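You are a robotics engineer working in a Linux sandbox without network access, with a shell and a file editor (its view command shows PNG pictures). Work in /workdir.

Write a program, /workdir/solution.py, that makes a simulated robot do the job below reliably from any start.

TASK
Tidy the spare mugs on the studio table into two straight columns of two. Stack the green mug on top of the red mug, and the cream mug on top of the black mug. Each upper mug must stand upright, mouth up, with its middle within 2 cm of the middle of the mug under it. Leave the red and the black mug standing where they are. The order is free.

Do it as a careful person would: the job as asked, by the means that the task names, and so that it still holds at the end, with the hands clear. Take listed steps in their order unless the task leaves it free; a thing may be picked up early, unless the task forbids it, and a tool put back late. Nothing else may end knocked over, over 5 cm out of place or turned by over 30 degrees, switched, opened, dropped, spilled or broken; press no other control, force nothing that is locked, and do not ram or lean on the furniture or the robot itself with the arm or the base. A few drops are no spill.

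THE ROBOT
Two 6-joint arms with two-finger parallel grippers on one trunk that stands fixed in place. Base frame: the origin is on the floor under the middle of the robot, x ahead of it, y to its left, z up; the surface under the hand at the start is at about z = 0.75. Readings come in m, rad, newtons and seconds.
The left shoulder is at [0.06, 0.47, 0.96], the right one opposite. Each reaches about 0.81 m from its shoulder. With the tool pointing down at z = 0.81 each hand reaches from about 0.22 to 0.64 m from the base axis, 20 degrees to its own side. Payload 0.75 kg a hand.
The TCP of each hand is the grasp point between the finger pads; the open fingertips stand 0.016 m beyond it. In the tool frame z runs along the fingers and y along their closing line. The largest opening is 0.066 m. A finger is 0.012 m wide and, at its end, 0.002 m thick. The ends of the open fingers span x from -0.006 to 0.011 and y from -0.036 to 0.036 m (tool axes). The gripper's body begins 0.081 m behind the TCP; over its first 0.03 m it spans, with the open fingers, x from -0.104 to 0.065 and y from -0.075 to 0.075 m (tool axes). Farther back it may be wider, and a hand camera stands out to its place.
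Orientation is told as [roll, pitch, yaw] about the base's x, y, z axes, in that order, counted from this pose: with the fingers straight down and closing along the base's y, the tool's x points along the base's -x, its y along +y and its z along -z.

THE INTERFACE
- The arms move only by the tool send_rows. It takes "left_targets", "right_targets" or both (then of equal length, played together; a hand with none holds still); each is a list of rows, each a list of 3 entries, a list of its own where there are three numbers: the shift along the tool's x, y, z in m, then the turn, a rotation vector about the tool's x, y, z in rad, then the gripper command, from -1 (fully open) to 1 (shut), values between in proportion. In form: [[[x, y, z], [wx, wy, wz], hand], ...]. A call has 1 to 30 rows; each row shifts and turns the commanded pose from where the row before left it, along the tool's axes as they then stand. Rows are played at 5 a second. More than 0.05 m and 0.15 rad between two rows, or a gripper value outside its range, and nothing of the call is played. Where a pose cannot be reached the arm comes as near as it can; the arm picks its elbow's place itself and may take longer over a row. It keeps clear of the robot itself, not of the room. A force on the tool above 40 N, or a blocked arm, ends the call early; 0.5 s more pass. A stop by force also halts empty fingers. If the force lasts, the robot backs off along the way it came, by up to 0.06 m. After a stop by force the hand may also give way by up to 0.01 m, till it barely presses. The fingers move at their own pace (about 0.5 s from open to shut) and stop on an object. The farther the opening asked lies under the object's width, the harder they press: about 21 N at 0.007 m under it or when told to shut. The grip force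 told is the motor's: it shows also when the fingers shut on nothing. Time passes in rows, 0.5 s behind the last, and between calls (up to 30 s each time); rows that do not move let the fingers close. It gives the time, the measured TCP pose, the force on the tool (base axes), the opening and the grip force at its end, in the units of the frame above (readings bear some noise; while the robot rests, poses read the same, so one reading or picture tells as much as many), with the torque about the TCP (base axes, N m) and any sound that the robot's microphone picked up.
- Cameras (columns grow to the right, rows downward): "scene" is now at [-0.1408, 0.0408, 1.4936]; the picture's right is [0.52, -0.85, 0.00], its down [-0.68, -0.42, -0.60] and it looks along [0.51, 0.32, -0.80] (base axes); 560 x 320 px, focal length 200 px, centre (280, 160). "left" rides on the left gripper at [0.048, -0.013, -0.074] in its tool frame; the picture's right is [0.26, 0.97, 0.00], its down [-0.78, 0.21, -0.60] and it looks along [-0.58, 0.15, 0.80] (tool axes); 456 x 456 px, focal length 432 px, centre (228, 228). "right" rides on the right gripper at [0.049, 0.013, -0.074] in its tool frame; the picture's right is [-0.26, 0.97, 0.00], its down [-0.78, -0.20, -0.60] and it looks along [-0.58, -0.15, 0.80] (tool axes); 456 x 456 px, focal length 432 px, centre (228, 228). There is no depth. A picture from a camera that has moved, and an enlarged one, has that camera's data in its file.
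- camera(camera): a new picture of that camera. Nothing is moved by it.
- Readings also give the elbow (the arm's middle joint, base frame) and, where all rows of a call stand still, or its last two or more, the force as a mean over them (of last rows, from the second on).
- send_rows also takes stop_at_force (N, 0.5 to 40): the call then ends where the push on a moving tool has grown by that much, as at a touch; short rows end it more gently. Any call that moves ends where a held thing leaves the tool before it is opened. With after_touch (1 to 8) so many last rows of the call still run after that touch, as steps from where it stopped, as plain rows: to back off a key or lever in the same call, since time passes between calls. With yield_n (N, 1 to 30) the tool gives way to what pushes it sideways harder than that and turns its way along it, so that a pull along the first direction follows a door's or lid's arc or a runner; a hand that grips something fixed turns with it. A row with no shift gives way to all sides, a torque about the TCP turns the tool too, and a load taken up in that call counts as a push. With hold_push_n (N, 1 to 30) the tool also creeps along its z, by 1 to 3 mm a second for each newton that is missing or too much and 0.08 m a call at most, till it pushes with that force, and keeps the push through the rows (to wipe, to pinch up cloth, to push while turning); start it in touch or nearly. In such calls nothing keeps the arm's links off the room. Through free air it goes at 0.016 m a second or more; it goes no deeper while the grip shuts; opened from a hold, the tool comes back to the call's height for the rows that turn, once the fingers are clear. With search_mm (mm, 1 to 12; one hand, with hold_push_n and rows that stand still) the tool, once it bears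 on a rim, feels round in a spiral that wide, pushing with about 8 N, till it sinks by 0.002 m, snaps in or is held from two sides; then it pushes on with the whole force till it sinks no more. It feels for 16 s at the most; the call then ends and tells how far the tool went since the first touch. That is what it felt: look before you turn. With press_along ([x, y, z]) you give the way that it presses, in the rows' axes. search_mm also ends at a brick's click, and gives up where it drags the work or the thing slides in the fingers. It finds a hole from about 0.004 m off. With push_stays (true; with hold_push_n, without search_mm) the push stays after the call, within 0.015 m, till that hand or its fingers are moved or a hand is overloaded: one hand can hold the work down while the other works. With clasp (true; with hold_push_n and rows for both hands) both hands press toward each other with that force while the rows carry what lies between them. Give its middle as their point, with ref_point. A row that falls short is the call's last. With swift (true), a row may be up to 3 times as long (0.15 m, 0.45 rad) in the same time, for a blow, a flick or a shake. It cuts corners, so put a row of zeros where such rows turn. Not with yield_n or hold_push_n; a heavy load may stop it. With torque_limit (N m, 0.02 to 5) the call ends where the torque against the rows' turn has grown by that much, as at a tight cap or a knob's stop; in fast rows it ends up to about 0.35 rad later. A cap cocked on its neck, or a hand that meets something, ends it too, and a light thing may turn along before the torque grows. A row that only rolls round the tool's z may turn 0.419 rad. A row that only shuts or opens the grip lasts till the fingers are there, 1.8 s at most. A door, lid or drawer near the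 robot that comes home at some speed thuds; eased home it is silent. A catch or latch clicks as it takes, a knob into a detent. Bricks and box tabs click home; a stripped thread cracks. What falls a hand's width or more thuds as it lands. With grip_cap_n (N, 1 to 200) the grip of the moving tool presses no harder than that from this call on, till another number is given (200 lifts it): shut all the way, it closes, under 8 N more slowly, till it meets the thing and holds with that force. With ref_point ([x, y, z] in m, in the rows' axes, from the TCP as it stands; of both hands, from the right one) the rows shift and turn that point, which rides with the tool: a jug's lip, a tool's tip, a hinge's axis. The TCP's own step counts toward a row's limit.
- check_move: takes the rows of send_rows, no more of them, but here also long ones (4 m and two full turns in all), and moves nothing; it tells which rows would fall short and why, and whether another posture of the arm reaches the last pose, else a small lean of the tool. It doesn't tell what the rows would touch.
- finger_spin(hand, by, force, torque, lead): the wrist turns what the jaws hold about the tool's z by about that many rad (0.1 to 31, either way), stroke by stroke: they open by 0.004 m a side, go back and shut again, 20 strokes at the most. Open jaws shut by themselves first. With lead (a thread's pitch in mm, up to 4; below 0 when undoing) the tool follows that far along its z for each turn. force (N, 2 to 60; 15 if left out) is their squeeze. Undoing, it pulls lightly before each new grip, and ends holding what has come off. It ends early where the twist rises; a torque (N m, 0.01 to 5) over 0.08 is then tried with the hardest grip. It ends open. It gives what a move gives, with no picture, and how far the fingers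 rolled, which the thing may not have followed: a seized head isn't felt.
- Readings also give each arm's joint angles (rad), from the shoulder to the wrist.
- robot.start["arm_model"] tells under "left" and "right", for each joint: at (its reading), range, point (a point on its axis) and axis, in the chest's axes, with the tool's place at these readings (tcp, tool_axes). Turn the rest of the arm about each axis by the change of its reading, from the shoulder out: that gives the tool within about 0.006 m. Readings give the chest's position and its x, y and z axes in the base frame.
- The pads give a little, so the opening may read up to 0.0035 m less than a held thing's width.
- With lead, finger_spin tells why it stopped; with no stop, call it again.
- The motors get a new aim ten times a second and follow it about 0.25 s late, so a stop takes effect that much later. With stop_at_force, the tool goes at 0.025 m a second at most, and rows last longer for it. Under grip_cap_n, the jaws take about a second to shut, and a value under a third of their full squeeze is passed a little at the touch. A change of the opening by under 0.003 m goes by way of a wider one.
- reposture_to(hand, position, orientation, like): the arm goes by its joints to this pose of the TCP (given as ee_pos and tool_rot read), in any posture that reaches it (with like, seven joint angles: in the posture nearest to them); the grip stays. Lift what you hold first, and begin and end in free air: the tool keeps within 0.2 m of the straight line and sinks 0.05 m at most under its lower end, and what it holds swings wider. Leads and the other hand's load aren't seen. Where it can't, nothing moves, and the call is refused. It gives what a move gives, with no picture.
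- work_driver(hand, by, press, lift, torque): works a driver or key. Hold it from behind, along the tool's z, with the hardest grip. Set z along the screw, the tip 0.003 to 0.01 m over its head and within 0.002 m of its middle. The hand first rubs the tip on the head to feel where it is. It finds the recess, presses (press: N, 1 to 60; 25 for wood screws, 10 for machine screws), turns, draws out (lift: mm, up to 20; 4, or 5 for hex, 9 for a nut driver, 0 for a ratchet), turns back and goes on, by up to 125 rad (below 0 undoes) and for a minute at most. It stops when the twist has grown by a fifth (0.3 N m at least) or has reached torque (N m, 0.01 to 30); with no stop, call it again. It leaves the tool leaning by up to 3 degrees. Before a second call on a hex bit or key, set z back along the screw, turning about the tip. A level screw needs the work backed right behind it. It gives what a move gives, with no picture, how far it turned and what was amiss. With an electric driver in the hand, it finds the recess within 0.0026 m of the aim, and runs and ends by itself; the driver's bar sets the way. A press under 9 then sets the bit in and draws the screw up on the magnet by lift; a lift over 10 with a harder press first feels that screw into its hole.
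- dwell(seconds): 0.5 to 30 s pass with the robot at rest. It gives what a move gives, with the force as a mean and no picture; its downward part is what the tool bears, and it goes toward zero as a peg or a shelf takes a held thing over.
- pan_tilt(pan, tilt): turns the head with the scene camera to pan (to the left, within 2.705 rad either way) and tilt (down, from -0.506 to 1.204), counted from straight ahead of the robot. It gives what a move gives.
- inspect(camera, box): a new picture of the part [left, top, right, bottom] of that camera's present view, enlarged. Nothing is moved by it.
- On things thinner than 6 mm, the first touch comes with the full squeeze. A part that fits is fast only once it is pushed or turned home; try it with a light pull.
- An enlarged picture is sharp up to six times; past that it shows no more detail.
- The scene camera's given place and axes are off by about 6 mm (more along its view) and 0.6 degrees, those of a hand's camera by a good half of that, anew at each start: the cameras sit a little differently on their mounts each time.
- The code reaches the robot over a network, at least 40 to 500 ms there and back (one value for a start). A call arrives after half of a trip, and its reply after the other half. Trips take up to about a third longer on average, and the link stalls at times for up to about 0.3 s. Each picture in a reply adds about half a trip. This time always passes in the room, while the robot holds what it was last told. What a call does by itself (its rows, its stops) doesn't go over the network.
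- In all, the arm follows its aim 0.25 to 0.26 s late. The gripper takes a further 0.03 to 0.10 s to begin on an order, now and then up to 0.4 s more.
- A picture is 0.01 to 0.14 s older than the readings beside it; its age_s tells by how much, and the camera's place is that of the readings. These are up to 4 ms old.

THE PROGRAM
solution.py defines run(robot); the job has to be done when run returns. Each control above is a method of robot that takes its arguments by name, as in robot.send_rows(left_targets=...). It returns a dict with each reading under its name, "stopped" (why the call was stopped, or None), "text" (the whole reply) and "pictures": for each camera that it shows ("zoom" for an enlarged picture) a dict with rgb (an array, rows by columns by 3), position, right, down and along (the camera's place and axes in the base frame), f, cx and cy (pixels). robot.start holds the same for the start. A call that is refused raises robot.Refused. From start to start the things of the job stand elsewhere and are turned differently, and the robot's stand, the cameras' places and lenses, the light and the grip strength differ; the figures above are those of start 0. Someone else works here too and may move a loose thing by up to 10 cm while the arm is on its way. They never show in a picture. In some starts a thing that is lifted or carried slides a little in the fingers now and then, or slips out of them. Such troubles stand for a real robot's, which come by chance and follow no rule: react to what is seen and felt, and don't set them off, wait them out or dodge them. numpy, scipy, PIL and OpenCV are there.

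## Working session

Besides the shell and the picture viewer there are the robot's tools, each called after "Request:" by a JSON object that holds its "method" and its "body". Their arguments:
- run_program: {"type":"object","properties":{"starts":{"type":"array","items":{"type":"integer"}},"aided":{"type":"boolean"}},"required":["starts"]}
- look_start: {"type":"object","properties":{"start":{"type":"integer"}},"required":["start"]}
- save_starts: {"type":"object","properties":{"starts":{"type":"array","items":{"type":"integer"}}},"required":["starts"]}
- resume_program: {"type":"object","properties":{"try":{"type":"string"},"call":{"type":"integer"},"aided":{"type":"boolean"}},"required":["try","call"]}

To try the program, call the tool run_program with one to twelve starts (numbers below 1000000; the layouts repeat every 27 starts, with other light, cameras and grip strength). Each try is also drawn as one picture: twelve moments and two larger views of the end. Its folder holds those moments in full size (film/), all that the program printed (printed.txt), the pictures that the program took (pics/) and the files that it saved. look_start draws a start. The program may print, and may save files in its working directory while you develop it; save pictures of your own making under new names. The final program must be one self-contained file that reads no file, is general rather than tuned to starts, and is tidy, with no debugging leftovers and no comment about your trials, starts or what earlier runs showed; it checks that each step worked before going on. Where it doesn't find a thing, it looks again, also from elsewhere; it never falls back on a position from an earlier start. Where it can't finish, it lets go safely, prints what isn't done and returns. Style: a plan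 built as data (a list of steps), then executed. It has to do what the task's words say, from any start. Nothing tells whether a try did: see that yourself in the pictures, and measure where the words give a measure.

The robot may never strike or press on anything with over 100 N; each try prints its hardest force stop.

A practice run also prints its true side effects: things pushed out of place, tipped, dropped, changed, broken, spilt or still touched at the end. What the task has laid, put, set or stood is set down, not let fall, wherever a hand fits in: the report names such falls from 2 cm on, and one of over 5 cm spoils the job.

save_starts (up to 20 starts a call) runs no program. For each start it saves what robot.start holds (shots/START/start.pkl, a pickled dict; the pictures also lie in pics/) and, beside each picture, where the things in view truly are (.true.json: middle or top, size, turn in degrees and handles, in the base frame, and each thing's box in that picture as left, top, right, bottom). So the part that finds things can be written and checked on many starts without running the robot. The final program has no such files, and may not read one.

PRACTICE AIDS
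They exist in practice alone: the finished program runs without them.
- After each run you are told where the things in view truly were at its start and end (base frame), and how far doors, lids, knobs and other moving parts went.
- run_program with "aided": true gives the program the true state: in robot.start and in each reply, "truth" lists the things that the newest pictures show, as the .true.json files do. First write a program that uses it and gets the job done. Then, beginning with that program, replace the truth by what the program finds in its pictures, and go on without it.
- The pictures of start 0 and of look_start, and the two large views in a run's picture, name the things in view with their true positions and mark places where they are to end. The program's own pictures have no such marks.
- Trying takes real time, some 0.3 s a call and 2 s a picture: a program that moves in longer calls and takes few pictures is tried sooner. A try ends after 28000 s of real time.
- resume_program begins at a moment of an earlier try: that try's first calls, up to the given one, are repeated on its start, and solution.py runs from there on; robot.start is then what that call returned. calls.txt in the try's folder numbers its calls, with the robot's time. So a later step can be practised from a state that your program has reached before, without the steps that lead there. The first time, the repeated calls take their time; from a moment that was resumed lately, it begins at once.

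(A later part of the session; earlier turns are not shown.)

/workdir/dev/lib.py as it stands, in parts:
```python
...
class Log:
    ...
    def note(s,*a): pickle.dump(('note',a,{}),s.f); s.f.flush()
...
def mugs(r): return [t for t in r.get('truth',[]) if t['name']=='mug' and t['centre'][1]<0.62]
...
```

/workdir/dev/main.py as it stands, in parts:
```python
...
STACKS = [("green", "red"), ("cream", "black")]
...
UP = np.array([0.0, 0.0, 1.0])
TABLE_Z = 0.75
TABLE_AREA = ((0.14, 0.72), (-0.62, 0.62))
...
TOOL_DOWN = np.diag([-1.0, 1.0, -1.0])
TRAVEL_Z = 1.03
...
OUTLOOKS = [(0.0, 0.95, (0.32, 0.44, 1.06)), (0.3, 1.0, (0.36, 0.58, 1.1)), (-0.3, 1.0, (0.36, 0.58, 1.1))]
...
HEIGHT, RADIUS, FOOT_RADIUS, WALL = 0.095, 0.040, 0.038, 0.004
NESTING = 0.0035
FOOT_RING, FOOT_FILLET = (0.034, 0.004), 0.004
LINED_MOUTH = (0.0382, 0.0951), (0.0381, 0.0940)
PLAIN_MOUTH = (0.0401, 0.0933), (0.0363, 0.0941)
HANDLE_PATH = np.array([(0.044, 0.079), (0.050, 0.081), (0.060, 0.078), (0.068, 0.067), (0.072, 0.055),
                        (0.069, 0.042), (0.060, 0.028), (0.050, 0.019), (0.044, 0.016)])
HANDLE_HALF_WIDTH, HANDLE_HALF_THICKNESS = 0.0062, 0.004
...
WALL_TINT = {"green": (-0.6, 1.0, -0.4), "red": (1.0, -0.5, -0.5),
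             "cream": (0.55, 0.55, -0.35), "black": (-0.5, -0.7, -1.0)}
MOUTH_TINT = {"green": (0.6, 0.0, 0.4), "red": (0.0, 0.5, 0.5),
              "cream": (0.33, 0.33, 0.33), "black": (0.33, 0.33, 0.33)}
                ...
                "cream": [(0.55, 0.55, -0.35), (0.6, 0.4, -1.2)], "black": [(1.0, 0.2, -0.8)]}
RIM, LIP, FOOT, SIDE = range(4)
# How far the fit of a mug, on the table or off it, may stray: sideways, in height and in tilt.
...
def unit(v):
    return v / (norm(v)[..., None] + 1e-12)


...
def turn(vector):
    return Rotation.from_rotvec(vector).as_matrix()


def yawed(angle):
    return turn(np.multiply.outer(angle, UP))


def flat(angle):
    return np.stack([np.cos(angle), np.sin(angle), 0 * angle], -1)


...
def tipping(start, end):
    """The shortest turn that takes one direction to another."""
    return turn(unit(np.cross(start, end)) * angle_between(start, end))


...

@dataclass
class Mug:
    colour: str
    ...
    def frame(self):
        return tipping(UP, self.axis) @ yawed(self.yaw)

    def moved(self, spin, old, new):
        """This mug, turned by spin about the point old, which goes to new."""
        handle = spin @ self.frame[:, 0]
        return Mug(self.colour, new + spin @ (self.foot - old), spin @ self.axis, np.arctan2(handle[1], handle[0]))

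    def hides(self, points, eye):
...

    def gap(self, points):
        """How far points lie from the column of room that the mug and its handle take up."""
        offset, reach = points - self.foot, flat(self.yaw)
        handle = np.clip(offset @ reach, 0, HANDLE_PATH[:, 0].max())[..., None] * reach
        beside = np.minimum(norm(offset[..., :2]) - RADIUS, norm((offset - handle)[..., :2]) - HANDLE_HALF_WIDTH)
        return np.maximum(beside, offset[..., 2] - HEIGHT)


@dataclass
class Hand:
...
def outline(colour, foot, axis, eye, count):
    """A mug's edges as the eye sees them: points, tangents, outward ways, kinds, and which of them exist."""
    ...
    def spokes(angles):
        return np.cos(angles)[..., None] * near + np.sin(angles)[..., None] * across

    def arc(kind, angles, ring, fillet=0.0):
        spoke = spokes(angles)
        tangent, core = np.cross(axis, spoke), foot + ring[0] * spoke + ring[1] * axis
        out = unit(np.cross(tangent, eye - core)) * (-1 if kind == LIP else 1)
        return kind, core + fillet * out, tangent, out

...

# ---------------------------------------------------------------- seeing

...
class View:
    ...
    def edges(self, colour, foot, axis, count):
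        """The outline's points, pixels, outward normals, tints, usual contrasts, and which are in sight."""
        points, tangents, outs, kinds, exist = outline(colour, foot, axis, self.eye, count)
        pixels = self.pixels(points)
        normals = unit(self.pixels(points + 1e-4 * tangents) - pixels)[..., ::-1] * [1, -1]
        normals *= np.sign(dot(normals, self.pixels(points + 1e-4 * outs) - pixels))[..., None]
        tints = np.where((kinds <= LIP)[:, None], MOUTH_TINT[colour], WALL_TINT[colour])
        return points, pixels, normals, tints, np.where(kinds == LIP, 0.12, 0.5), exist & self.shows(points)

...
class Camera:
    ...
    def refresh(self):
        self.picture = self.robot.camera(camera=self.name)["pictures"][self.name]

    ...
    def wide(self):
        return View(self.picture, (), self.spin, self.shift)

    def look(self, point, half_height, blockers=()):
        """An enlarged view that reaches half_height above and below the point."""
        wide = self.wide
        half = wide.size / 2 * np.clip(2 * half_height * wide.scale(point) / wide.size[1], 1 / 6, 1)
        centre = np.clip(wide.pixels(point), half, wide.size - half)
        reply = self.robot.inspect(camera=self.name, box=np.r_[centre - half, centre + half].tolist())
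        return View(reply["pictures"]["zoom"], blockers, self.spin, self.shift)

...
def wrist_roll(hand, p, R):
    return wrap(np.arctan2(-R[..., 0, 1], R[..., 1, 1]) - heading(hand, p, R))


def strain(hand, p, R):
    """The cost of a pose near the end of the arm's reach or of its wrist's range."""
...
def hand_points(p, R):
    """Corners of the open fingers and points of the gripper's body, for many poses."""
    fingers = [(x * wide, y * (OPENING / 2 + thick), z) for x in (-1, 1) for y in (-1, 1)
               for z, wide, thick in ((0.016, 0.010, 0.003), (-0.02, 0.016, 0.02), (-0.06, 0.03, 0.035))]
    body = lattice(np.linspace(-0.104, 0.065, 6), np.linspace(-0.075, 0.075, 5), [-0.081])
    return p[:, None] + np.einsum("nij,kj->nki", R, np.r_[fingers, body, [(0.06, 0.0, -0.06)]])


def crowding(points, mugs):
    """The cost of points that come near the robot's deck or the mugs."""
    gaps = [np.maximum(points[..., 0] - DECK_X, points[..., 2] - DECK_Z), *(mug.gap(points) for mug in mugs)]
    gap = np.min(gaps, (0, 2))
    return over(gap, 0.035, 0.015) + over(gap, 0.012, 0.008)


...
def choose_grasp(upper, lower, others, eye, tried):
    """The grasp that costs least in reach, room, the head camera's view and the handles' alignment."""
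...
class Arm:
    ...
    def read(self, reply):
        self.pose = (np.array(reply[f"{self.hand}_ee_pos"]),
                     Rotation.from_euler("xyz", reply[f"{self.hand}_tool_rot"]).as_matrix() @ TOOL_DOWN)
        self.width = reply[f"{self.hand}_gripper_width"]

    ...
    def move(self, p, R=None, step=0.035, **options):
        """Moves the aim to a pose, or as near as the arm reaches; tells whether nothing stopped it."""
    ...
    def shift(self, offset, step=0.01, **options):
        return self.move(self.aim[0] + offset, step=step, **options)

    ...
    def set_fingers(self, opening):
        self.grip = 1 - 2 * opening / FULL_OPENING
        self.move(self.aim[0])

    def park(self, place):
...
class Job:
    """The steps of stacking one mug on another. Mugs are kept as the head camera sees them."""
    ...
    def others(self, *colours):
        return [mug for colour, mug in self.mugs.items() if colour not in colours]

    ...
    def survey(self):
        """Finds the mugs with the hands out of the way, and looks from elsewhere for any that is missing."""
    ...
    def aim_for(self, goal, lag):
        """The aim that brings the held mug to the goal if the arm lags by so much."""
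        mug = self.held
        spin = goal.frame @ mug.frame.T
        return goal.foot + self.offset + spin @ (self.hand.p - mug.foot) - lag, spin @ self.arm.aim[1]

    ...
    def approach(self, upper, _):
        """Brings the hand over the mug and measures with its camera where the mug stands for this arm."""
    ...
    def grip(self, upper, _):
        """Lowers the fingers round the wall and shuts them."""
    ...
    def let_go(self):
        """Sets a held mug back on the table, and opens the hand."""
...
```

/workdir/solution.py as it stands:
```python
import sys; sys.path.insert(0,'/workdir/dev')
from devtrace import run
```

View /workdir/view/a.png

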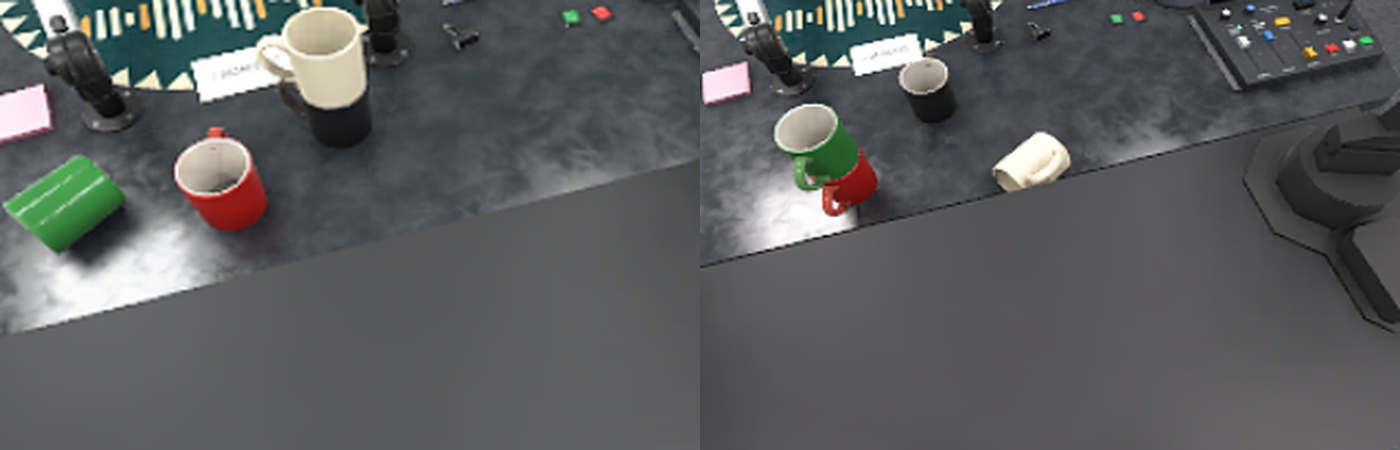

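```bash
cd /workdir/dev; cp main.py main_v4.py; python3 - <<'EOF'
s=open('main.py').read()
def rep(old,new,count=1):
    global s
    assert s.count(old)>=1,old
    s=s.replace(old,new)
rep("FOOT_RING, FOOT_FILLET = (0.034, 0.004), 0.004\n","FOOT_RING, FOOT_FILLET = (0.034, 0.004), 0.004\nTOP_RING, TOP_FILLET = (0.038, 0.093), 0.002\n")
rep("RIM, LIP, FOOT, SIDE = range(4)","RIM, LIP, BODY = range(3)")
rep('''        handle = spin @ self.frame[:, 0]
        return Mug(self.colour, new + spin @ (self.foot - old), spin @ self.axis, np.arctan2(handle[1], handle[0]))
''','''        x, y, _ = tipping(spin @ self.axis, UP) @ spin @ self.frame[:, 0]
        return Mug(self.colour, new + spin @ (self.foot - old), spin @ self.axis, np.arctan2(y, x))
''')
old=s[s.index("    def gap(self, points):"):s.index("@dataclass\nclass Hand:")]
rep(old,'''    def gap(self, points):
        """How far points lie from the room that the mug and its handle take up."""
        x, y, z = np.moveaxis((points - self.foot) @ self.frame, -1, 0)
        handle = np.hypot(x - np.clip(x, 0, HANDLE_PATH[:, 0].max()), y) - HANDLE_HALF_WIDTH
        return np.maximum(np.minimum(np.hypot(x, y) - RADIUS, handle), abs(z - HEIGHT / 2) - HEIGHT / 2)


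''')
old=s[s.index("    def arc(kind, angles, ring, fillet=0.0):"):s.index("# ---------------------------------------------------------------- seeing")]
rep(old,'''    def arc(kind, exists, angles, ring, fillet=0.0, way=1):
        spoke = spokes(angles)
        tangent, core = np.cross(axis, spoke), foot + ring[0] * spoke + ring[1] * axis
        out = way * unit(np.cross(tangent, eye - core))
        return kind, exists, core + fillet * out, tangent, out

    front, back, aside = edge * steps, np.pi + (np.pi - edge) * steps, cover < 0.75
    side, share = spokes(edge * np.sign(steps)), 0.1 + 0.8 * abs(steps)[:, None]
    wall = foot + (FOOT_RADIUS + (RADIUS - FOOT_RADIUS) * share) * side + share * HEIGHT * axis
    plain = colour == "cream"
    far_ring, near_ring = PLAIN_MOUTH if plain else LINED_MOUTH
    parts = [arc(RIM, rise > HEIGHT, back, far_ring),
             arc(LIP if plain else RIM, rise > HEIGHT, 0.9 * front, near_ring, way=-1 if plain else 1),
             arc(BODY, aside & (rise > 0), front, FOOT_RING, FOOT_FILLET),
             (BODY, aside, wall, axis + 0 * side, side)]
    if np.any(rise <= HEIGHT):
        parts += [arc(BODY, aside & (rise <= HEIGHT), front, TOP_RING, TOP_FILLET, way=-1),
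                  arc(BODY, rise <= 0, back, FOOT_RING, FOOT_FILLET, way=-1)]
    kinds, exist, *vectors = zip(*parts)
    return (*(np.concatenate(vector, -2) for vector in vectors), np.repeat(kinds, count),
            np.repeat(np.concatenate(exist, -1), count, -1))


''')
rep("np.where((kinds <= LIP)[:, None], MOUTH_TINT[colour], WALL_TINT[colour])","np.where((kinds == BODY)[:, None], WALL_TINT[colour], MOUTH_TINT[colour])")
open('main.py','w').write(s)
EOF
cat > knock.py <<'EOF'
"""Dev: knocks the upper mugs over and takes pictures."""
import sys; sys.path.insert(0,'/workdir/dev')
import numpy as np, lib, main
from main import *
def knock(job,colour,angle):
    m=job.mugs[colour]; arm=job.arms['left' if m.foot[1]>0 else 'right']; d=flat(np.radians(angle))
    Rs=[yawed(np.radians(angle)+k*np.pi/2)@TOOL_DOWN for k in (1,3)]
    p=m.foot+UP*0.093-d*0.062
    R=min(Rs,key=lambda R:abs(wrist_roll(arm.hand,p,R)))
    arm.grip=1.0
    arm.move(np.r_[p[:2],TRAVEL_Z],R); arm.move(p,step=0.02)
    arm.move(p+d*0.115+UP*0.02,step=0.035); arm.shift(UP*0.1,step=0.02)
    arm.park(OUTLOOKS[0][2])
def run(robot):
    rb=lib.Log(robot); job=Job(rb); job.survey()
    rng=np.random.default_rng(int(abs(robot.start['left_ee_pos'][0]*1e4+robot.start['right_ee_pos'][1]*1e4)))
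    for c,l in STACKS:
        m=job.mugs[c]
        for _ in range(100):
            a=rng.uniform(-180,180); d=flat(np.radians(a))
            pts=np.array([m.foot+d*k+UP*0.04 for k in (-0.07,0.07,0.11,0.14)])
            if min(o.gap(pts).min() for o in job.others(c))>0.05 and pts[:,0].min()>0.21 and abs(a-90)>25: break
        print(c,round(a)); knock(job,c,a)
    rb.note('lying'); job.head.refresh()
    r=rb.camera(camera='scene')
    job.head.look(np.r_[np.mean(TABLE_AREA, 1), TABLE_Z], 0.38)
    for t in lib.mugs(r):
        if t['tilt']>20: job.head.look(np.array(t['centre']),0.09); print(t['centre'],t['tilt'],t['yaw'])
EOF
printf "import sys; sys.path.insert(0,'/workdir/dev')\nfrom knock import run\n" > ../solution.py; python3 -c "
import main,main_v4,numpy as np
a=main.outline('cream',np.array([[.3,0,.75],[.4,0,.75]]),main.UP,np.array([0,0,1.4]),12);b=main_v4.outline('cream',np.array([[.3,0,.75],[.4,0,.75]]),main.UP,np.array([0,0,1.4]),12)
print([np.abs(x*1.-y).max() for x,y in zip(a,b)])"
```

```text
[np.float64(6.938893903907228e-18), np.float64(1.1102230246251565e-16), np.float64(1.1102230246251565e-16), np.float64(1.0), np.float64(0.0)]
```

Request:
{"method": "run_program", "body": {"starts": [107,108,110,112], "aided": true}}

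```text
start 107: the program ran to its end; ended at 52 s after 28 calls; force stops 0; side effects: none; picture: runs/019_start107/film.png
truly, at the start (base frame, m): mug middle [0.315, 0.259, 0.797], turned -90.0 degrees; mug middle [0.357, 0.106, 0.797], turned 33.0 degrees; mug middle [0.283, -0.328, 0.797], turned -90.0 degrees; mug middle [0.333, -0.096, 0.797], turned 4.0 degrees; host boom swivel middle [0.464, -0.137, 0.847], turned to -0.0 degrees (shut 0.0, open 40.0); guest boom swivel middle [0.454, 0.221, 0.847], turned to -0.0 degrees (shut 0.0, open 40.0); binder clip middle [0.46, -0.24, 0.758], turned -70.0 degrees; pen middle [0.53, -0.31, 0.755], turned -86.0 degrees; memory card middle [0.446, -0.402, 0.751], turned -98.0 degrees; index card middle [0.48, 0.05, 0.75], its own corners [[0.439, 0.111, 0.75], [0.445, -0.015, 0.75], [0.521, -0.011, 0.75], [0.515, 0.115, 0.75]], 100% lying open; host boom arm middle [0.716, -0.155, 0.939], turned to -0.0 degrees (shut 0.0, open 45.0); memory card middle [0.441, -0.447, 0.751], turned -78.0 degrees; sticky notes middle [0.48, 0.335, 0.755], turned -84.0 degrees; guest boom arm middle [0.71, 0.266, 0.948], turned to -0.0 degrees (shut 0.0, open 45.0); recording console plug middle [0.533, -0.496, 0.755], turned -90.0 degrees; recording console cord middle [0.454, -0.534, 0.758]
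truly, at the end (base frame, m): mug middle [0.234, 0.316, 0.797], turned -96.0 degrees; mug middle [0.357, 0.106, 0.797], turned 33.0 degrees; mug middle [0.361, -0.304, 0.797], turned -100.0 degrees; mug middle [0.333, -0.096, 0.797], turned 4.0 degrees; guest gain knob middle [0.363, -0.585, 0.789], turned to 135.0 degrees (shut 0.0, open 270.0); guest fader middle [0.29, -0.585, 0.788], slid to 0.06 (shut 0.0, open 0.06); guest mute button middle [0.322, -0.585, 0.783], slid to -0.0 (shut 0.0, open 0.002); highlighter middle [0.452, 0.469, 0.758], turned 8.0 degrees; memory card middle [0.441, -0.447, 0.751], turned -78.0 degrees; guest boom swivel middle [0.454, 0.221, 0.847], turned to -0.0 degrees (shut 0.0, open 40.0); highlighter cap middle [0.446, 0.516, 0.759], turned 8.0 degrees; memory card middle [0.446, -0.402, 0.751], turned -98.0 degrees; host gain knob middle [0.363, -0.635, 0.789], turned to 135.0 degrees (shut 0.0, open 270.0); host fader middle [0.29, -0.635, 0.788], slid to 0.06 (shut 0.0, open 0.06); recording console cord middle [0.454, -0.534, 0.758]; dial middle [0.33, 0.68, 0.798], turned to 0.0 degrees (shut 0.0, open 355.0)
truly, parts that move: host boom swivel turns from 0 (shut) to 40 (open) degrees: -0 at the start, -0 to -0 on the way, -0 at the end; guest boom swivel turns from 0 (shut) to 40 (open) degrees: -0 at the start, -0 to -0 on the way, -0 at the end; host boom arm turns from 0 (shut) to 45 (open) degrees: -0 at the start, -0 to -0 on the way, -0 at the end; guest boom arm turns from 0 (shut) to 45 (open) degrees: -0 at the start, -0 to -0 on the way, -0 at the end; dial turns from 0 (shut) to 355 (open) degrees: 0 at the start, 0 to 0 on the way, 0 at the end; host gain knob turns from 0 (shut) to 270 (open) degrees: 135 at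 the start, 135 to 135 on the way, 135 at the end; guest gain knob turns from 0 (shut) to 270 (open) degrees: 135 at the start, 135 to 135 on the way, 135 at the end; guest fader slides from 0 (shut) to 60 (open) mm: 60 at the start, 60 to 60 on the way, 60 at the end
green 42
cream 18

start 108: the program ran to its end; ended at 40 s after 28 calls; force stops 0; side effects: none; picture: runs/019_start108/film.png
truly, at the start (base frame, m): mug middle [0.418, 0.353, 0.797], turned -90.0 degrees; mug middle [0.331, 0.093, 0.797], turned -6.0 degrees; mug middle [0.273, -0.116, 0.797], turned -90.0 degrees; mug middle [0.404, -0.036, 0.797], turned 57.0 degrees; host boom swivel middle [0.514, -0.137, 0.847], turned to -0.0 degrees (shut 0.0, open 40.0); guest boom swivel middle [0.504, 0.221, 0.847], turned to -0.0 degrees (shut 0.0, open 40.0); index card middle [0.53, 0.05, 0.75], its own corners [[0.489, 0.111, 0.75], [0.495, -0.016, 0.75], [0.571, -0.012, 0.75], [0.565, 0.115, 0.75]], 100% lying open; binder clip middle [0.51, -0.24, 0.758], turned -70.0 degrees
truly, at the end (base frame, m): mug middle [0.432, 0.314, 0.797], turned -89.0 degrees; mug middle [0.331, 0.093, 0.797], turned -6.0 degrees; mug middle [0.297, -0.152, 0.797], turned -90.0 degrees; mug middle [0.404, -0.036, 0.797], turned 57.0 degrees; guest fader middle [0.34, -0.585, 0.788], slid to 0.06 (shut 0.0, open 0.06); guest mute button middle [0.372, -0.585, 0.783], slid to -0.0 (shut 0.0, open 0.002); guest gain knob middle [0.413, -0.585, 0.789], turned to 135.0 degrees (shut 0.0, open 270.0); host fader middle [0.34, -0.635, 0.788], slid to 0.06 (shut 0.0, open 0.06); host mute button middle [0.372, -0.635, 0.783], slid to -0.0 (shut 0.0, open 0.002); host gain knob middle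 [0.413, -0.635, 0.789], turned to 135.0 degrees (shut 0.0, open 270.0); memory card middle [0.491, -0.447, 0.751], turned -78.0 degrees; highlighter middle [0.502, 0.469, 0.758], turned 8.0 degrees; guest boom swivel middle [0.504, 0.221, 0.847], turned to -0.0 degrees (shut 0.0, open 40.0); memory card middle [0.496, -0.402, 0.751], turned -98.0 degrees; highlighter cap middle [0.496, 0.516, 0.759], turned 8.0 degrees; dial middle [0.38, 0.68, 0.798], turned to 0.0 degrees (shut 0.0, open 355.0)
truly, parts that move: host boom swivel turns from 0 (shut) to 40 (open) degrees: -0 at the start, -0 to -0 on the way, -0 at the end; guest boom swivel turns from 0 (shut) to 40 (open) degrees: -0 at the start, -0 to -0 on the way, -0 at the end; dial turns from 0 (shut) to 355 (open) degrees: 0 at the start, 0 to 0 on the way, 0 at the end; guest fader slides from 0 (shut) to 60 (open) mm: 60 at the start, 60 to 60 on the way, 60 at the end; guest mute button slides from 0 (shut) to 2 (open) mm: -0 at the start, -0 to -0 on the way, -0 at the end; guest gain knob turns from 0 (shut) to 270 (open) degrees: 135 at the start, 135 to 135 on the way, 135 at the end; host fader slides from 0 (shut) to 60 (open) mm: 60 at the start, 60 to 60 on the way, 60 at the end; host mute button slides from 0 (shut) to 2 (open) mm: -0 at the start, -0 to -0 on the way, -0 at the end
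green -76
cream -56

start 110: the program ran to its end; ended at 46 s after 28 calls; force stops 0; side effects: none; picture: runs/019_start110/film.png
truly, at the start (base frame, m): mug middle [0.387, 0.394, 0.797], turned -90.0 degrees; mug middle [0.315, 0.174, 0.797], turned 114.0 degrees; mug middle [0.323, -0.36, 0.797], turned -90.0 degrees; mug middle [0.351, -0.083, 0.797], turned 159.0 degrees; host boom swivel middle [0.514, -0.137, 0.847], turned to -0.0 degrees (shut 0.0, open 40.0); guest boom swivel middle [0.504, 0.221, 0.847], turned to -0.0 degrees (shut 0.0, open 40.0); binder clip middle [0.51, -0.24, 0.758], turned -70.0 degrees; index card middle [0.53, 0.05, 0.75], its own corners [[0.489, 0.111, 0.75], [0.495, -0.015, 0.75], [0.571, -0.011, 0.75], [0.565, 0.115, 0.75]], 100% lying open; pen middle [0.58, -0.31, 0.755], turned -86.0 degrees; host boom arm middle [0.766, -0.155, 0.939], turned to -0.0 degrees (shut 0.0, open 45.0); memory card middle [0.496, -0.402, 0.751], turned -98.0 degrees
truly, at the end (base frame, m): mug middle [0.371, 0.396, 0.797], turned -110.0 degrees; mug middle [0.315, 0.174, 0.797], turned 114.0 degrees; mug middle [0.288, -0.387, 0.797], turned -81.0 degrees; mug middle [0.351, -0.083, 0.797], turned 159.0 degrees; guest fader middle [0.34, -0.585, 0.788], slid to 0.06 (shut 0.0, open 0.06); guest mute button middle [0.372, -0.585, 0.783], slid to -0.0 (shut 0.0, open 0.002); guest gain knob middle [0.413, -0.585, 0.789], turned to 135.0 degrees (shut 0.0, open 270.0); host fader middle [0.34, -0.635, 0.788], slid to 0.06 (shut 0.0, open 0.06); host mute button middle [0.372, -0.635, 0.783], slid to -0.0 (shut 0.0, open 0.002); host gain knob middle [0.413, -0.635, 0.789], turned to 135.0 degrees (shut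 0.0, open 270.0); highlighter middle [0.502, 0.469, 0.758], turned 8.0 degrees; highlighter cap middle [0.496, 0.516, 0.759], turned 8.0 degrees; memory card middle [0.491, -0.447, 0.751], turned -78.0 degrees; guest boom swivel middle [0.504, 0.221, 0.847], turned to -0.0 degrees (shut 0.0, open 40.0); dial middle [0.38, 0.68, 0.798], turned to 0.0 degrees (shut 0.0, open 355.0); memory card middle [0.496, -0.402, 0.751], turned -98.0 degrees
truly, parts that move: host boom swivel turns from 0 (shut) to 40 (open) degrees: -0 at the start, -0 to -0 on the way, -0 at the end; guest boom swivel turns from 0 (shut) to 40 (open) degrees: -0 at the start, -0 to -0 on the way, -0 at the end; host boom arm turns from 0 (shut) to 45 (open) degrees: -0 at the start, -0 to -0 on the way, -0 at the end; dial turns from 0 (shut) to 355 (open) degrees: 0 at the start, 0 to 0 on the way, 0 at the end; guest fader slides from 0 (shut) to 60 (open) mm: 60 at the start, 60 to 60 on the way, 60 at the end; guest gain knob turns from 0 (shut) to 270 (open) degrees: 135 at the start, 135 to 135 on the way, 135 at the end; host fader slides from 0 (shut) to 60 (open) mm: 60 at the start, 60 to 60 on the way, 60 at the end; host mute button slides from 0 (shut) to 2 (open) mm: -0 at the start, -0 to -0 on the way, -0 at the end
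green 135
cream -145

start 112: the program ran to its end; ended at 45 s after 28 calls; force stops 0; side effects: none; picture: runs/019_start112/film.png
truly, at the start (base frame, m): mug middle [0.412, 0.257, 0.797], turned -90.0 degrees; mug middle [0.391, 0.081, 0.797], turned 32.0 degrees; mug middle [0.41, -0.363, 0.797], turned -90.0 degrees; mug middle [0.266, -0.136, 0.797], turned 153.0 degrees; guest boom swivel middle [0.504, 0.171, 0.847], turned to -0.0 degrees (shut 0.0, open 40.0); host boom swivel middle [0.514, -0.187, 0.847], turned to -0.0 degrees (shut 0.0, open 40.0); index card middle [0.53, 0.0, 0.75], its own corners [[0.489, 0.061, 0.75], [0.495, -0.066, 0.75], [0.571, -0.062, 0.75], [0.565, 0.065, 0.75]], 100% lying open; sticky notes middle [0.53, 0.285, 0.755], turned -84.0 degrees; binder clip middle [0.51, -0.29, 0.758], turned -70.0 degrees; highlighter middle [0.502, 0.419, 0.758], turned 8.0 degrees; marker pen middle [0.56, 0.41, 0.758], turned -5.0 degrees
truly, at the end (base frame, m): mug middle [0.373, 0.223, 0.797], turned -72.0 degrees; mug middle [0.391, 0.081, 0.797], turned 32.0 degrees; mug middle [0.369, -0.284, 0.797], turned -90.0 degrees; mug middle [0.266, -0.136, 0.797], turned 153.0 degrees; guest fader middle [0.34, -0.635, 0.788], slid to 0.06 (shut 0.0, open 0.06); dial middle [0.38, 0.63, 0.798], turned to 0.0 degrees (shut 0.0, open 355.0); guest mute button middle [0.372, -0.635, 0.783], slid to -0.0 (shut 0.0, open 0.002); guest gain knob middle [0.413, -0.635, 0.789], turned to 135.0 degrees (shut 0.0, open 270.0); memory card middle [0.496, -0.452, 0.751], turned -98.0 degrees; highlighter cap middle [0.496, 0.466, 0.759], turned 8.0 degrees; memory card middle [0.491, -0.497, 0.751], turned -78.0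 degrees; highlighter middle [0.502, 0.419, 0.758], turned 8.0 degrees; kitchen timer middle [0.38, 0.63, 0.767], turned -80.0 degrees; host fader middle [0.34, -0.685, 0.788], slid to 0.06 (shut 0.0, open 0.06); sponge middle [0.51, 0.55, 0.766]; host gain knob middle [0.413, -0.685, 0.789], turned to 135.0 degrees (shut 0.0, open 270.0)
truly, parts that move: guest boom swivel turns from 0 (shut) to 40 (open) degrees: -0 at the start, -0 to -0 on the way, -0 at the end; host boom swivel turns from 0 (shut) to 40 (open) degrees: -0 at the start, -0 to -0 on the way, -0 at the end; dial turns from 0 (shut) to 355 (open) degrees: 0 at the start, 0 to 0 on the way, 0 at the end; guest fader slides from 0 (shut) to 60 (open) mm: 60 at the start, 60 to 60 on the way, 60 at the end; guest gain knob turns from 0 (shut) to 270 (open) degrees: 135 at the start, 135 to 135 on the way, 135 at the end; host fader slides from 0 (shut) to 60 (open) mm: 60 at the start, 60 to 60 on the way, 60 at the end; host gain knob turns from 0 (shut) to 270 (open) degrees: 135 at the start, 135 to 135 on the way, 135 at the end; guest boom arm turns from 0 (shut) to 45 (open) degrees: -0 at the start, -0 to -0 on the way, -0 at the end
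green -146
cream 118
```

```bash
cd /workdir/dev; cat > knock.py <<'EOF'
"""Dev: lays the upper mugs on their sides and takes pictures."""
import sys; sys.path.insert(0,'/workdir/dev')
import numpy as np, lib, main_v4 as M
from main_v4 import *
def knock(job,colour,lower,rng):
    m=job.mugs[colour]
    job.grasp=choose_grasp(m,job.mugs[lower],job.others(colour,lower),job.head.wide.eye,[]); arm=job.arm=job.arms[job.grasp.hand]
    for _ in range(3):
        try: job.approach(colour,lower); job.grip(colour,lower); break
        except Setback: job.let_go(); job.survey(); m=job.mugs[colour]
    m=job.mugs[colour]
    for _ in range(300):
        a=rng.uniform(-180,180); d=flat(np.radians(a))
        goal=m.moved(turn(np.cross(UP,d)*np.radians(62)),m.middle,m.middle+UP*0.035-d*0.02)
        p,R=job.aim_for(goal,np.zeros(3)); pts=np.array([m.middle+d*k for k in (-0.05,0.05,0.09)])
        if min(o.gap(pts).min() for o in job.others(colour))>0.06 and pts[:,0].min()>0.21 and strain(arm.hand,p,R)<2 and crowding(hand_points(p[None],R[None]),job.others(colour))<2: break
    print(colour,round(a))
    arm.shift(UP*0.05,step=0.02); arm.move(p,R,step=0.02); job.hold=None
    arm.set_fingers(0.03); arm.shift(goal.axis*0.07,step=0.02)
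    arm.park(OUTLOOKS[0][2])
def lay(rb,which=STACKS,seed=0):
    job=Job(rb); job.survey()
    rng=np.random.default_rng(seed+int(abs(rb.start['left_ee_pos'][0]*1e4+rb.start['right_ee_pos'][1]*1e4)))
    for c,l in which: knock(job,c,l,rng)
    return job
def run(robot):
    rb=lib.Log(robot); job=lay(rb)
    rb.note('lying',job.mugs,job.head.spin,job.head.shift); job.head.refresh()
    r=rb.camera(camera='scene')
    job.head.look(np.r_[np.mean(TABLE_AREA, 1), TABLE_Z], 0.38)
    for t in lib.mugs(r):
        if t['tilt']>20: job.head.look(np.array(t['centre']),0.09); print(t['centre'],t['tilt'],t['yaw'])
EOF
```

```text
(no output)
```

Request:
{"method": "run_program", "body": {"starts": [107,108,110,112], "aided": true}}

```text
start 107: the program ran to its end; ended at 86 s after 48 calls; force stops 0; side effects: mug tipped; mug tipped; picture: runs/020_start107/film.png
truly, at the start (base frame, m): mug middle [0.315, 0.259, 0.797], turned -90.0 degrees; mug middle [0.357, 0.106, 0.797], turned 33.0 degrees; mug middle [0.283, -0.328, 0.797], turned -90.0 degrees; mug middle [0.333, -0.096, 0.797], turned 4.0 degrees; host boom swivel middle [0.464, -0.137, 0.847], turned to -0.0 degrees (shut 0.0, open 40.0); guest boom swivel middle [0.454, 0.221, 0.847], turned to -0.0 degrees (shut 0.0, open 40.0); binder clip middle [0.46, -0.24, 0.758], turned -70.0 degrees; pen middle [0.53, -0.31, 0.755], turned -86.0 degrees; memory card middle [0.446, -0.402, 0.751], turned -98.0 degrees; index card middle [0.48, 0.05, 0.75], its own corners [[0.439, 0.111, 0.75], [0.445, -0.015, 0.75], [0.521, -0.011, 0.75], [0.515, 0.115, 0.75]], 100% lying open; host boom arm middle [0.716, -0.155, 0.939], turned to -0.0 degrees (shut 0.0, open 45.0); memory card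 middle [0.441, -0.447, 0.751], turned -78.0 degrees; sticky notes middle [0.48, 0.335, 0.755], turned -84.0 degrees; guest boom arm middle [0.71, 0.266, 0.948], turned to -0.0 degrees (shut 0.0, open 45.0); recording console plug middle [0.533, -0.496, 0.755], turned -90.0 degrees; recording console cord middle [0.454, -0.534, 0.758]
truly, at the end (base frame, m): mug middle [0.346, 0.246, 0.781], turned -71.0 degrees; mug middle [0.357, 0.106, 0.797], turned 33.0 degrees; mug middle [0.315, -0.336, 0.781], turned -78.0 degrees; mug middle [0.333, -0.096, 0.797], turned 4.0 degrees; guest fader middle [0.29, -0.585, 0.788], slid to 0.06 (shut 0.0, open 0.06); guest gain knob middle [0.363, -0.585, 0.789], turned to 135.0 degrees (shut 0.0, open 270.0); guest mute button middle [0.322, -0.585, 0.783], slid to -0.0 (shut 0.0, open 0.002); highlighter middle [0.452, 0.469, 0.758], turned 8.0 degrees; memory card middle [0.441, -0.447, 0.751], turned -78.0 degrees; highlighter cap middle [0.446, 0.516, 0.759], turned 8.0 degrees; guest boom swivel middle [0.454, 0.221, 0.847], turned to -0.0 degrees (shut 0.0, open 40.0); host fader middle [0.29, -0.635, 0.788], slid to 0.06 (shut 0.0, open 0.06); host gain knob middle [0.363, -0.635, 0.789], turned to 135.0 degrees (shut 0.0, open 270.0); memory card middle [0.446, -0.402, 0.751], turned -98.0 degrees; recording console cord middle [0.454, -0.534, 0.758]; dial middle [0.33, 0.68, 0.798], turned to 0.0 degrees (shut 0.0, open 355.0)
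truly, parts that move: host boom swivel turns from 0 (shut) to 40 (open) degrees: -0 at the start, -0 to -0 on the way, -0 at the end; guest boom swivel turns from 0 (shut) to 40 (open) degrees: -0 at the start, -0 to -0 on the way, -0 at the end; host boom arm turns from 0 (shut) to 45 (open) degrees: -0 at the start, -0 to -0 on the way, -0 at the end; guest boom arm turns from 0 (shut) to 45 (open) degrees: -0 at the start, -0 to -0 on the way, -0 at the end; dial turns from 0 (shut) to 355 (open) degrees: 0 at the start, 0 to 0 on the way, 0 at the end; host gain knob turns from 0 (shut) to 270 (open) degrees: 135 at the start, 135 to 135 on the way, 135 at the end; guest gain knob turns from 0 (shut) to 270 (open) degrees: 135 at the start, 135 to 135 on the way, 135 at the end; guest fader slides from 0 (shut) to 60 (open) mm: 60 at the start, 60 to 60 on the way, 60 at the end
green 42
cream 18
[0.346, 0.246, 0.781] 89 -71.0
[0.315, -0.336, 0.781] 89 -78.0

start 108: the program ran to its end; ended at 83 s after 51 calls; force stops 0; side effects: mug tipped; picture: runs/020_start108/film.png
truly, at the start (base frame, m): mug middle [0.418, 0.353, 0.797], turned -90.0 degrees; mug middle [0.331, 0.093, 0.797], turned -6.0 degrees; mug middle [0.273, -0.116, 0.797], turned -90.0 degrees; mug middle [0.404, -0.036, 0.797], turned 57.0 degrees; host boom swivel middle [0.514, -0.137, 0.847], turned to -0.0 degrees (shut 0.0, open 40.0); guest boom swivel middle [0.504, 0.221, 0.847], turned to -0.0 degrees (shut 0.0, open 40.0); index card middle [0.53, 0.05, 0.75], its own corners [[0.489, 0.111, 0.75], [0.495, -0.016, 0.75], [0.571, -0.012, 0.75], [0.565, 0.115, 0.75]], 100% lying open; binder clip middle [0.51, -0.24, 0.758], turned -70.0 degrees
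truly, at the end (base frame, m): mug middle [0.426, 0.359, 0.781], turned -153.0 degrees; mug middle [0.331, 0.093, 0.797], turned -6.0 degrees; mug middle [0.243, -0.067, 0.797], turned -97.0 degrees; mug middle [0.404, -0.036, 0.797], turned 57.0 degrees; guest fader middle [0.34, -0.585, 0.788], slid to 0.06 (shut 0.0, open 0.06); guest mute button middle [0.372, -0.585, 0.783], slid to -0.0 (shut 0.0, open 0.002); guest gain knob middle [0.413, -0.585, 0.789], turned to 135.0 degrees (shut 0.0, open 270.0); host fader middle [0.34, -0.635, 0.788], slid to 0.06 (shut 0.0, open 0.06); host mute button middle [0.372, -0.635, 0.783], slid to -0.0 (shut 0.0, open 0.002); host gain knob middle [0.413, -0.635, 0.789], turned to 135.0 degrees (shut 0.0, open 270.0); memory card middle [0.491, -0.447, 0.751], turned -78.0 degrees; memory card middle [0.496, -0.402, 0.751], turned -98.0 degrees; highlighter middle [0.502, 0.469, 0.758], turned 8.0 degrees; guest boom swivel middle [0.504, 0.221, 0.847], turned to -0.0 degrees (shut 0.0, open 40.0); highlighter cap middle [0.496, 0.516, 0.759], turned 8.0 degrees; dial middle [0.38, 0.68, 0.798], turned to 0.0 degrees (shut 0.0, open 355.0)
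truly, parts that move: host boom swivel turns from 0 (shut) to 40 (open) degrees: -0 at the start, -0 to -0 on the way, -0 at the end; guest boom swivel turns from 0 (shut) to 40 (open) degrees: -0 at the start, -0 to -0 on the way, -0 at the end; dial turns from 0 (shut) to 355 (open) degrees: 0 at the start, 0 to 0 on the way, 0 at the end; guest fader slides from 0 (shut) to 60 (open) mm: 60 at the start, 60 to 60 on the way, 60 at the end; guest mute button slides from 0 (shut) to 2 (open) mm: -0 at the start, -0 to -0 on the way, -0 at the end; guest gain knob turns from 0 (shut) to 270 (open) degrees: 135 at the start, 135 to 135 on the way, 135 at the end; host fader slides from 0 (shut) to 60 (open) mm: 60 at the start, 60 to 60 on the way, 60 at the end; host mute button slides from 0 (shut) to 2 (open) mm: -0 at the start, -0 to -0 on the way, -0 at the end
green -76
cream -56
[0.426, 0.359, 0.781] 89 -153.0

start 110: the program ran to its end; ended at 105 s after 63 calls; force stops 0; side effects: mug tipped; picture: runs/020_start110/film.png
truly, at the start (base frame, m): mug middle [0.387, 0.394, 0.797], turned -90.0 degrees; mug middle [0.315, 0.174, 0.797], turned 114.0 degrees; mug middle [0.323, -0.36, 0.797], turned -90.0 degrees; mug middle [0.351, -0.083, 0.797], turned 159.0 degrees; host boom swivel middle [0.514, -0.137, 0.847], turned to -0.0 degrees (shut 0.0, open 40.0); guest boom swivel middle [0.504, 0.221, 0.847], turned to -0.0 degrees (shut 0.0, open 40.0); binder clip middle [0.51, -0.24, 0.758], turned -70.0 degrees; index card middle [0.53, 0.05, 0.75], its own corners [[0.489, 0.111, 0.75], [0.495, -0.015, 0.75], [0.571, -0.011, 0.75], [0.565, 0.115, 0.75]], 100% lying open; pen middle [0.58, -0.31, 0.755], turned -86.0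 degrees; host boom arm middle [0.766, -0.155, 0.939], turned to -0.0 degrees (shut 0.0, open 45.0); memory card middle [0.496, -0.402, 0.751], turned -98.0 degrees
truly, at the end (base frame, m): mug middle [0.309, 0.462, 0.806], turned -174.0 degrees; mug middle [0.315, 0.174, 0.797], turned 114.0 degrees; mug middle [0.279, -0.36, 0.797], turned -76.0 degrees; mug middle [0.351, -0.083, 0.797], turned 159.0 degrees; guest fader middle [0.34, -0.585, 0.788], slid to 0.06 (shut 0.0, open 0.06); guest mute button middle [0.372, -0.585, 0.783], slid to -0.0 (shut 0.0, open 0.002); guest gain knob middle [0.413, -0.585, 0.789], turned to 135.0 degrees (shut 0.0, open 270.0); host fader middle [0.34, -0.635, 0.788], slid to 0.06 (shut 0.0, open 0.06); host mute button middle [0.372, -0.635, 0.783], slid to -0.0 (shut 0.0, open 0.002); highlighter middle [0.502, 0.469, 0.758], turned 8.0 degrees; host gain knob middle [0.413, -0.635, 0.789], turned to 135.0 degrees (shut 0.0, open 270.0); highlighter cap middle [0.496, 0.516, 0.759], turned 8.0 degrees; guest boom swivel middle [0.504, 0.221, 0.847], turned to -0.0 degrees (shut 0.0, open 40.0); dial middle [0.38, 0.68, 0.798], turned to 0.0 degrees (shut 0.0, open 355.0); memory card middle [0.491, -0.447, 0.751], turned -78.0 degrees; memory card middle [0.496, -0.402, 0.751], turned -98.0 degrees
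truly, parts that move: host boom swivel turns from 0 (shut) to 40 (open) degrees: -0 at the start, -0 to -0 on the way, -0 at the end; guest boom swivel turns from 0 (shut) to 40 (open) degrees: -0 at the start, -0 to -0 on the way, -0 at the end; host boom arm turns from 0 (shut) to 45 (open) degrees: -0 at the start, -0 to -0 on the way, -0 at the end; dial turns from 0 (shut) to 355 (open) degrees: 0 at the start, 0 to 0 on the way, 0 at the end; guest fader slides from 0 (shut) to 60 (open) mm: 60 at the start, 60 to 60 on the way, 60 at the end; guest gain knob turns from 0 (shut) to 270 (open) degrees: 135 at the start, 135 to 135 on the way, 135 at the end; host fader slides from 0 (shut) to 60 (open) mm: 60 at the start, 60 to 60 on the way, 60 at the end; host mute button slides from 0 (shut) to 2 (open) mm: -0 at the start, -0 to -0 on the way, -0 at the end
green 94
cream 8
[0.309, 0.462, 0.806] 89 -174.0

start 112: the program ran to its end; ended at 84 s after 49 calls; force stops 0; side effects: mug tipped; picture: runs/020_start112/film.png
truly, at the start (base frame, m): mug middle [0.412, 0.257, 0.797], turned -90.0 degrees; mug middle [0.391, 0.081, 0.797], turned 32.0 degrees; mug middle [0.41, -0.363, 0.797], turned -90.0 degrees; mug middle [0.266, -0.136, 0.797], turned 153.0 degrees; guest boom swivel middle [0.504, 0.171, 0.847], turned to -0.0 degrees (shut 0.0, open 40.0); host boom swivel middle [0.514, -0.187, 0.847], turned to -0.0 degrees (shut 0.0, open 40.0); index card middle [0.53, 0.0, 0.75], its own corners [[0.489, 0.061, 0.75], [0.495, -0.066, 0.75], [0.571, -0.062, 0.75], [0.565, 0.065, 0.75]], 100% lying open; sticky notes middle [0.53, 0.285, 0.755], turned -84.0 degrees; binder clip middle [0.51, -0.29, 0.758], turned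 -70.0 degrees; highlighter middle [0.502, 0.419, 0.758], turned 8.0 degrees; marker pen middle [0.56, 0.41, 0.758], turned -5.0 degrees
truly, at the end (base frame, m): mug middle [0.393, 0.28, 0.781], turned -57.0 degrees; mug middle [0.391, 0.081, 0.797], turned 32.0 degrees; mug middle [0.429, -0.393, 0.797], turned -103.0 degrees; mug middle [0.266, -0.136, 0.797], turned 153.0 degrees; dial middle [0.38, 0.63, 0.798], turned to 0.0 degrees (shut 0.0, open 355.0); guest fader middle [0.34, -0.635, 0.788], slid to 0.06 (shut 0.0, open 0.06); guest mute button middle [0.372, -0.635, 0.783], slid to -0.0 (shut 0.0, open 0.002); highlighter cap middle [0.496, 0.466, 0.759], turned 8.0 degrees; guest gain knob middle [0.413, -0.635, 0.789], turned to 135.0 degrees (shut 0.0, open 270.0); highlighter middle [0.502, 0.419, 0.758], turned 8.0 degrees; kitchen timer middle [0.38, 0.63, 0.767], turned -80.0 degrees; memory card middle [0.496, -0.452, 0.751], turned -98.0 degrees; memory card middle [0.491, -0.497, 0.751], turned -78.0 degrees; sponge middle [0.51, 0.55, 0.766]; host fader middle [0.34, -0.685, 0.788], slid to 0.06 (shut 0.0, open 0.06); host gain knob middle [0.413, -0.685, 0.789], turned to 135.0 degrees (shut 0.0, open 270.0)
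truly, parts that move: guest boom swivel turns from 0 (shut) to 40 (open) degrees: -0 at the start, -0 to -0 on the way, -0 at the end; host boom swivel turns from 0 (shut) to 40 (open) degrees: -0 at the start, -0 to -0 on the way, -0 at the end; dial turns from 0 (shut) to 355 (open) degrees: 0 at the start, 0 to 0 on the way, 0 at the end; guest fader slides from 0 (shut) to 60 (open) mm: 60 at the start, 60 to 60 on the way, 60 at the end; guest gain knob turns from 0 (shut) to 270 (open) degrees: 135 at the start, 135 to 135 on the way, 135 at the end; host fader slides from 0 (shut) to 60 (open) mm: 60 at the start, 60 to 60 on the way, 60 at the end; host gain knob turns from 0 (shut) to 270 (open) degrees: 135 at the start, 135 to 135 on the way, 135 at the end; guest boom arm turns from 0 (shut) to 45 (open) degrees: -0 at the start, -0 to -0 on the way, -0 at the end
green -146
cream 118
[0.393, 0.28, 0.781] 89 -57.0
```

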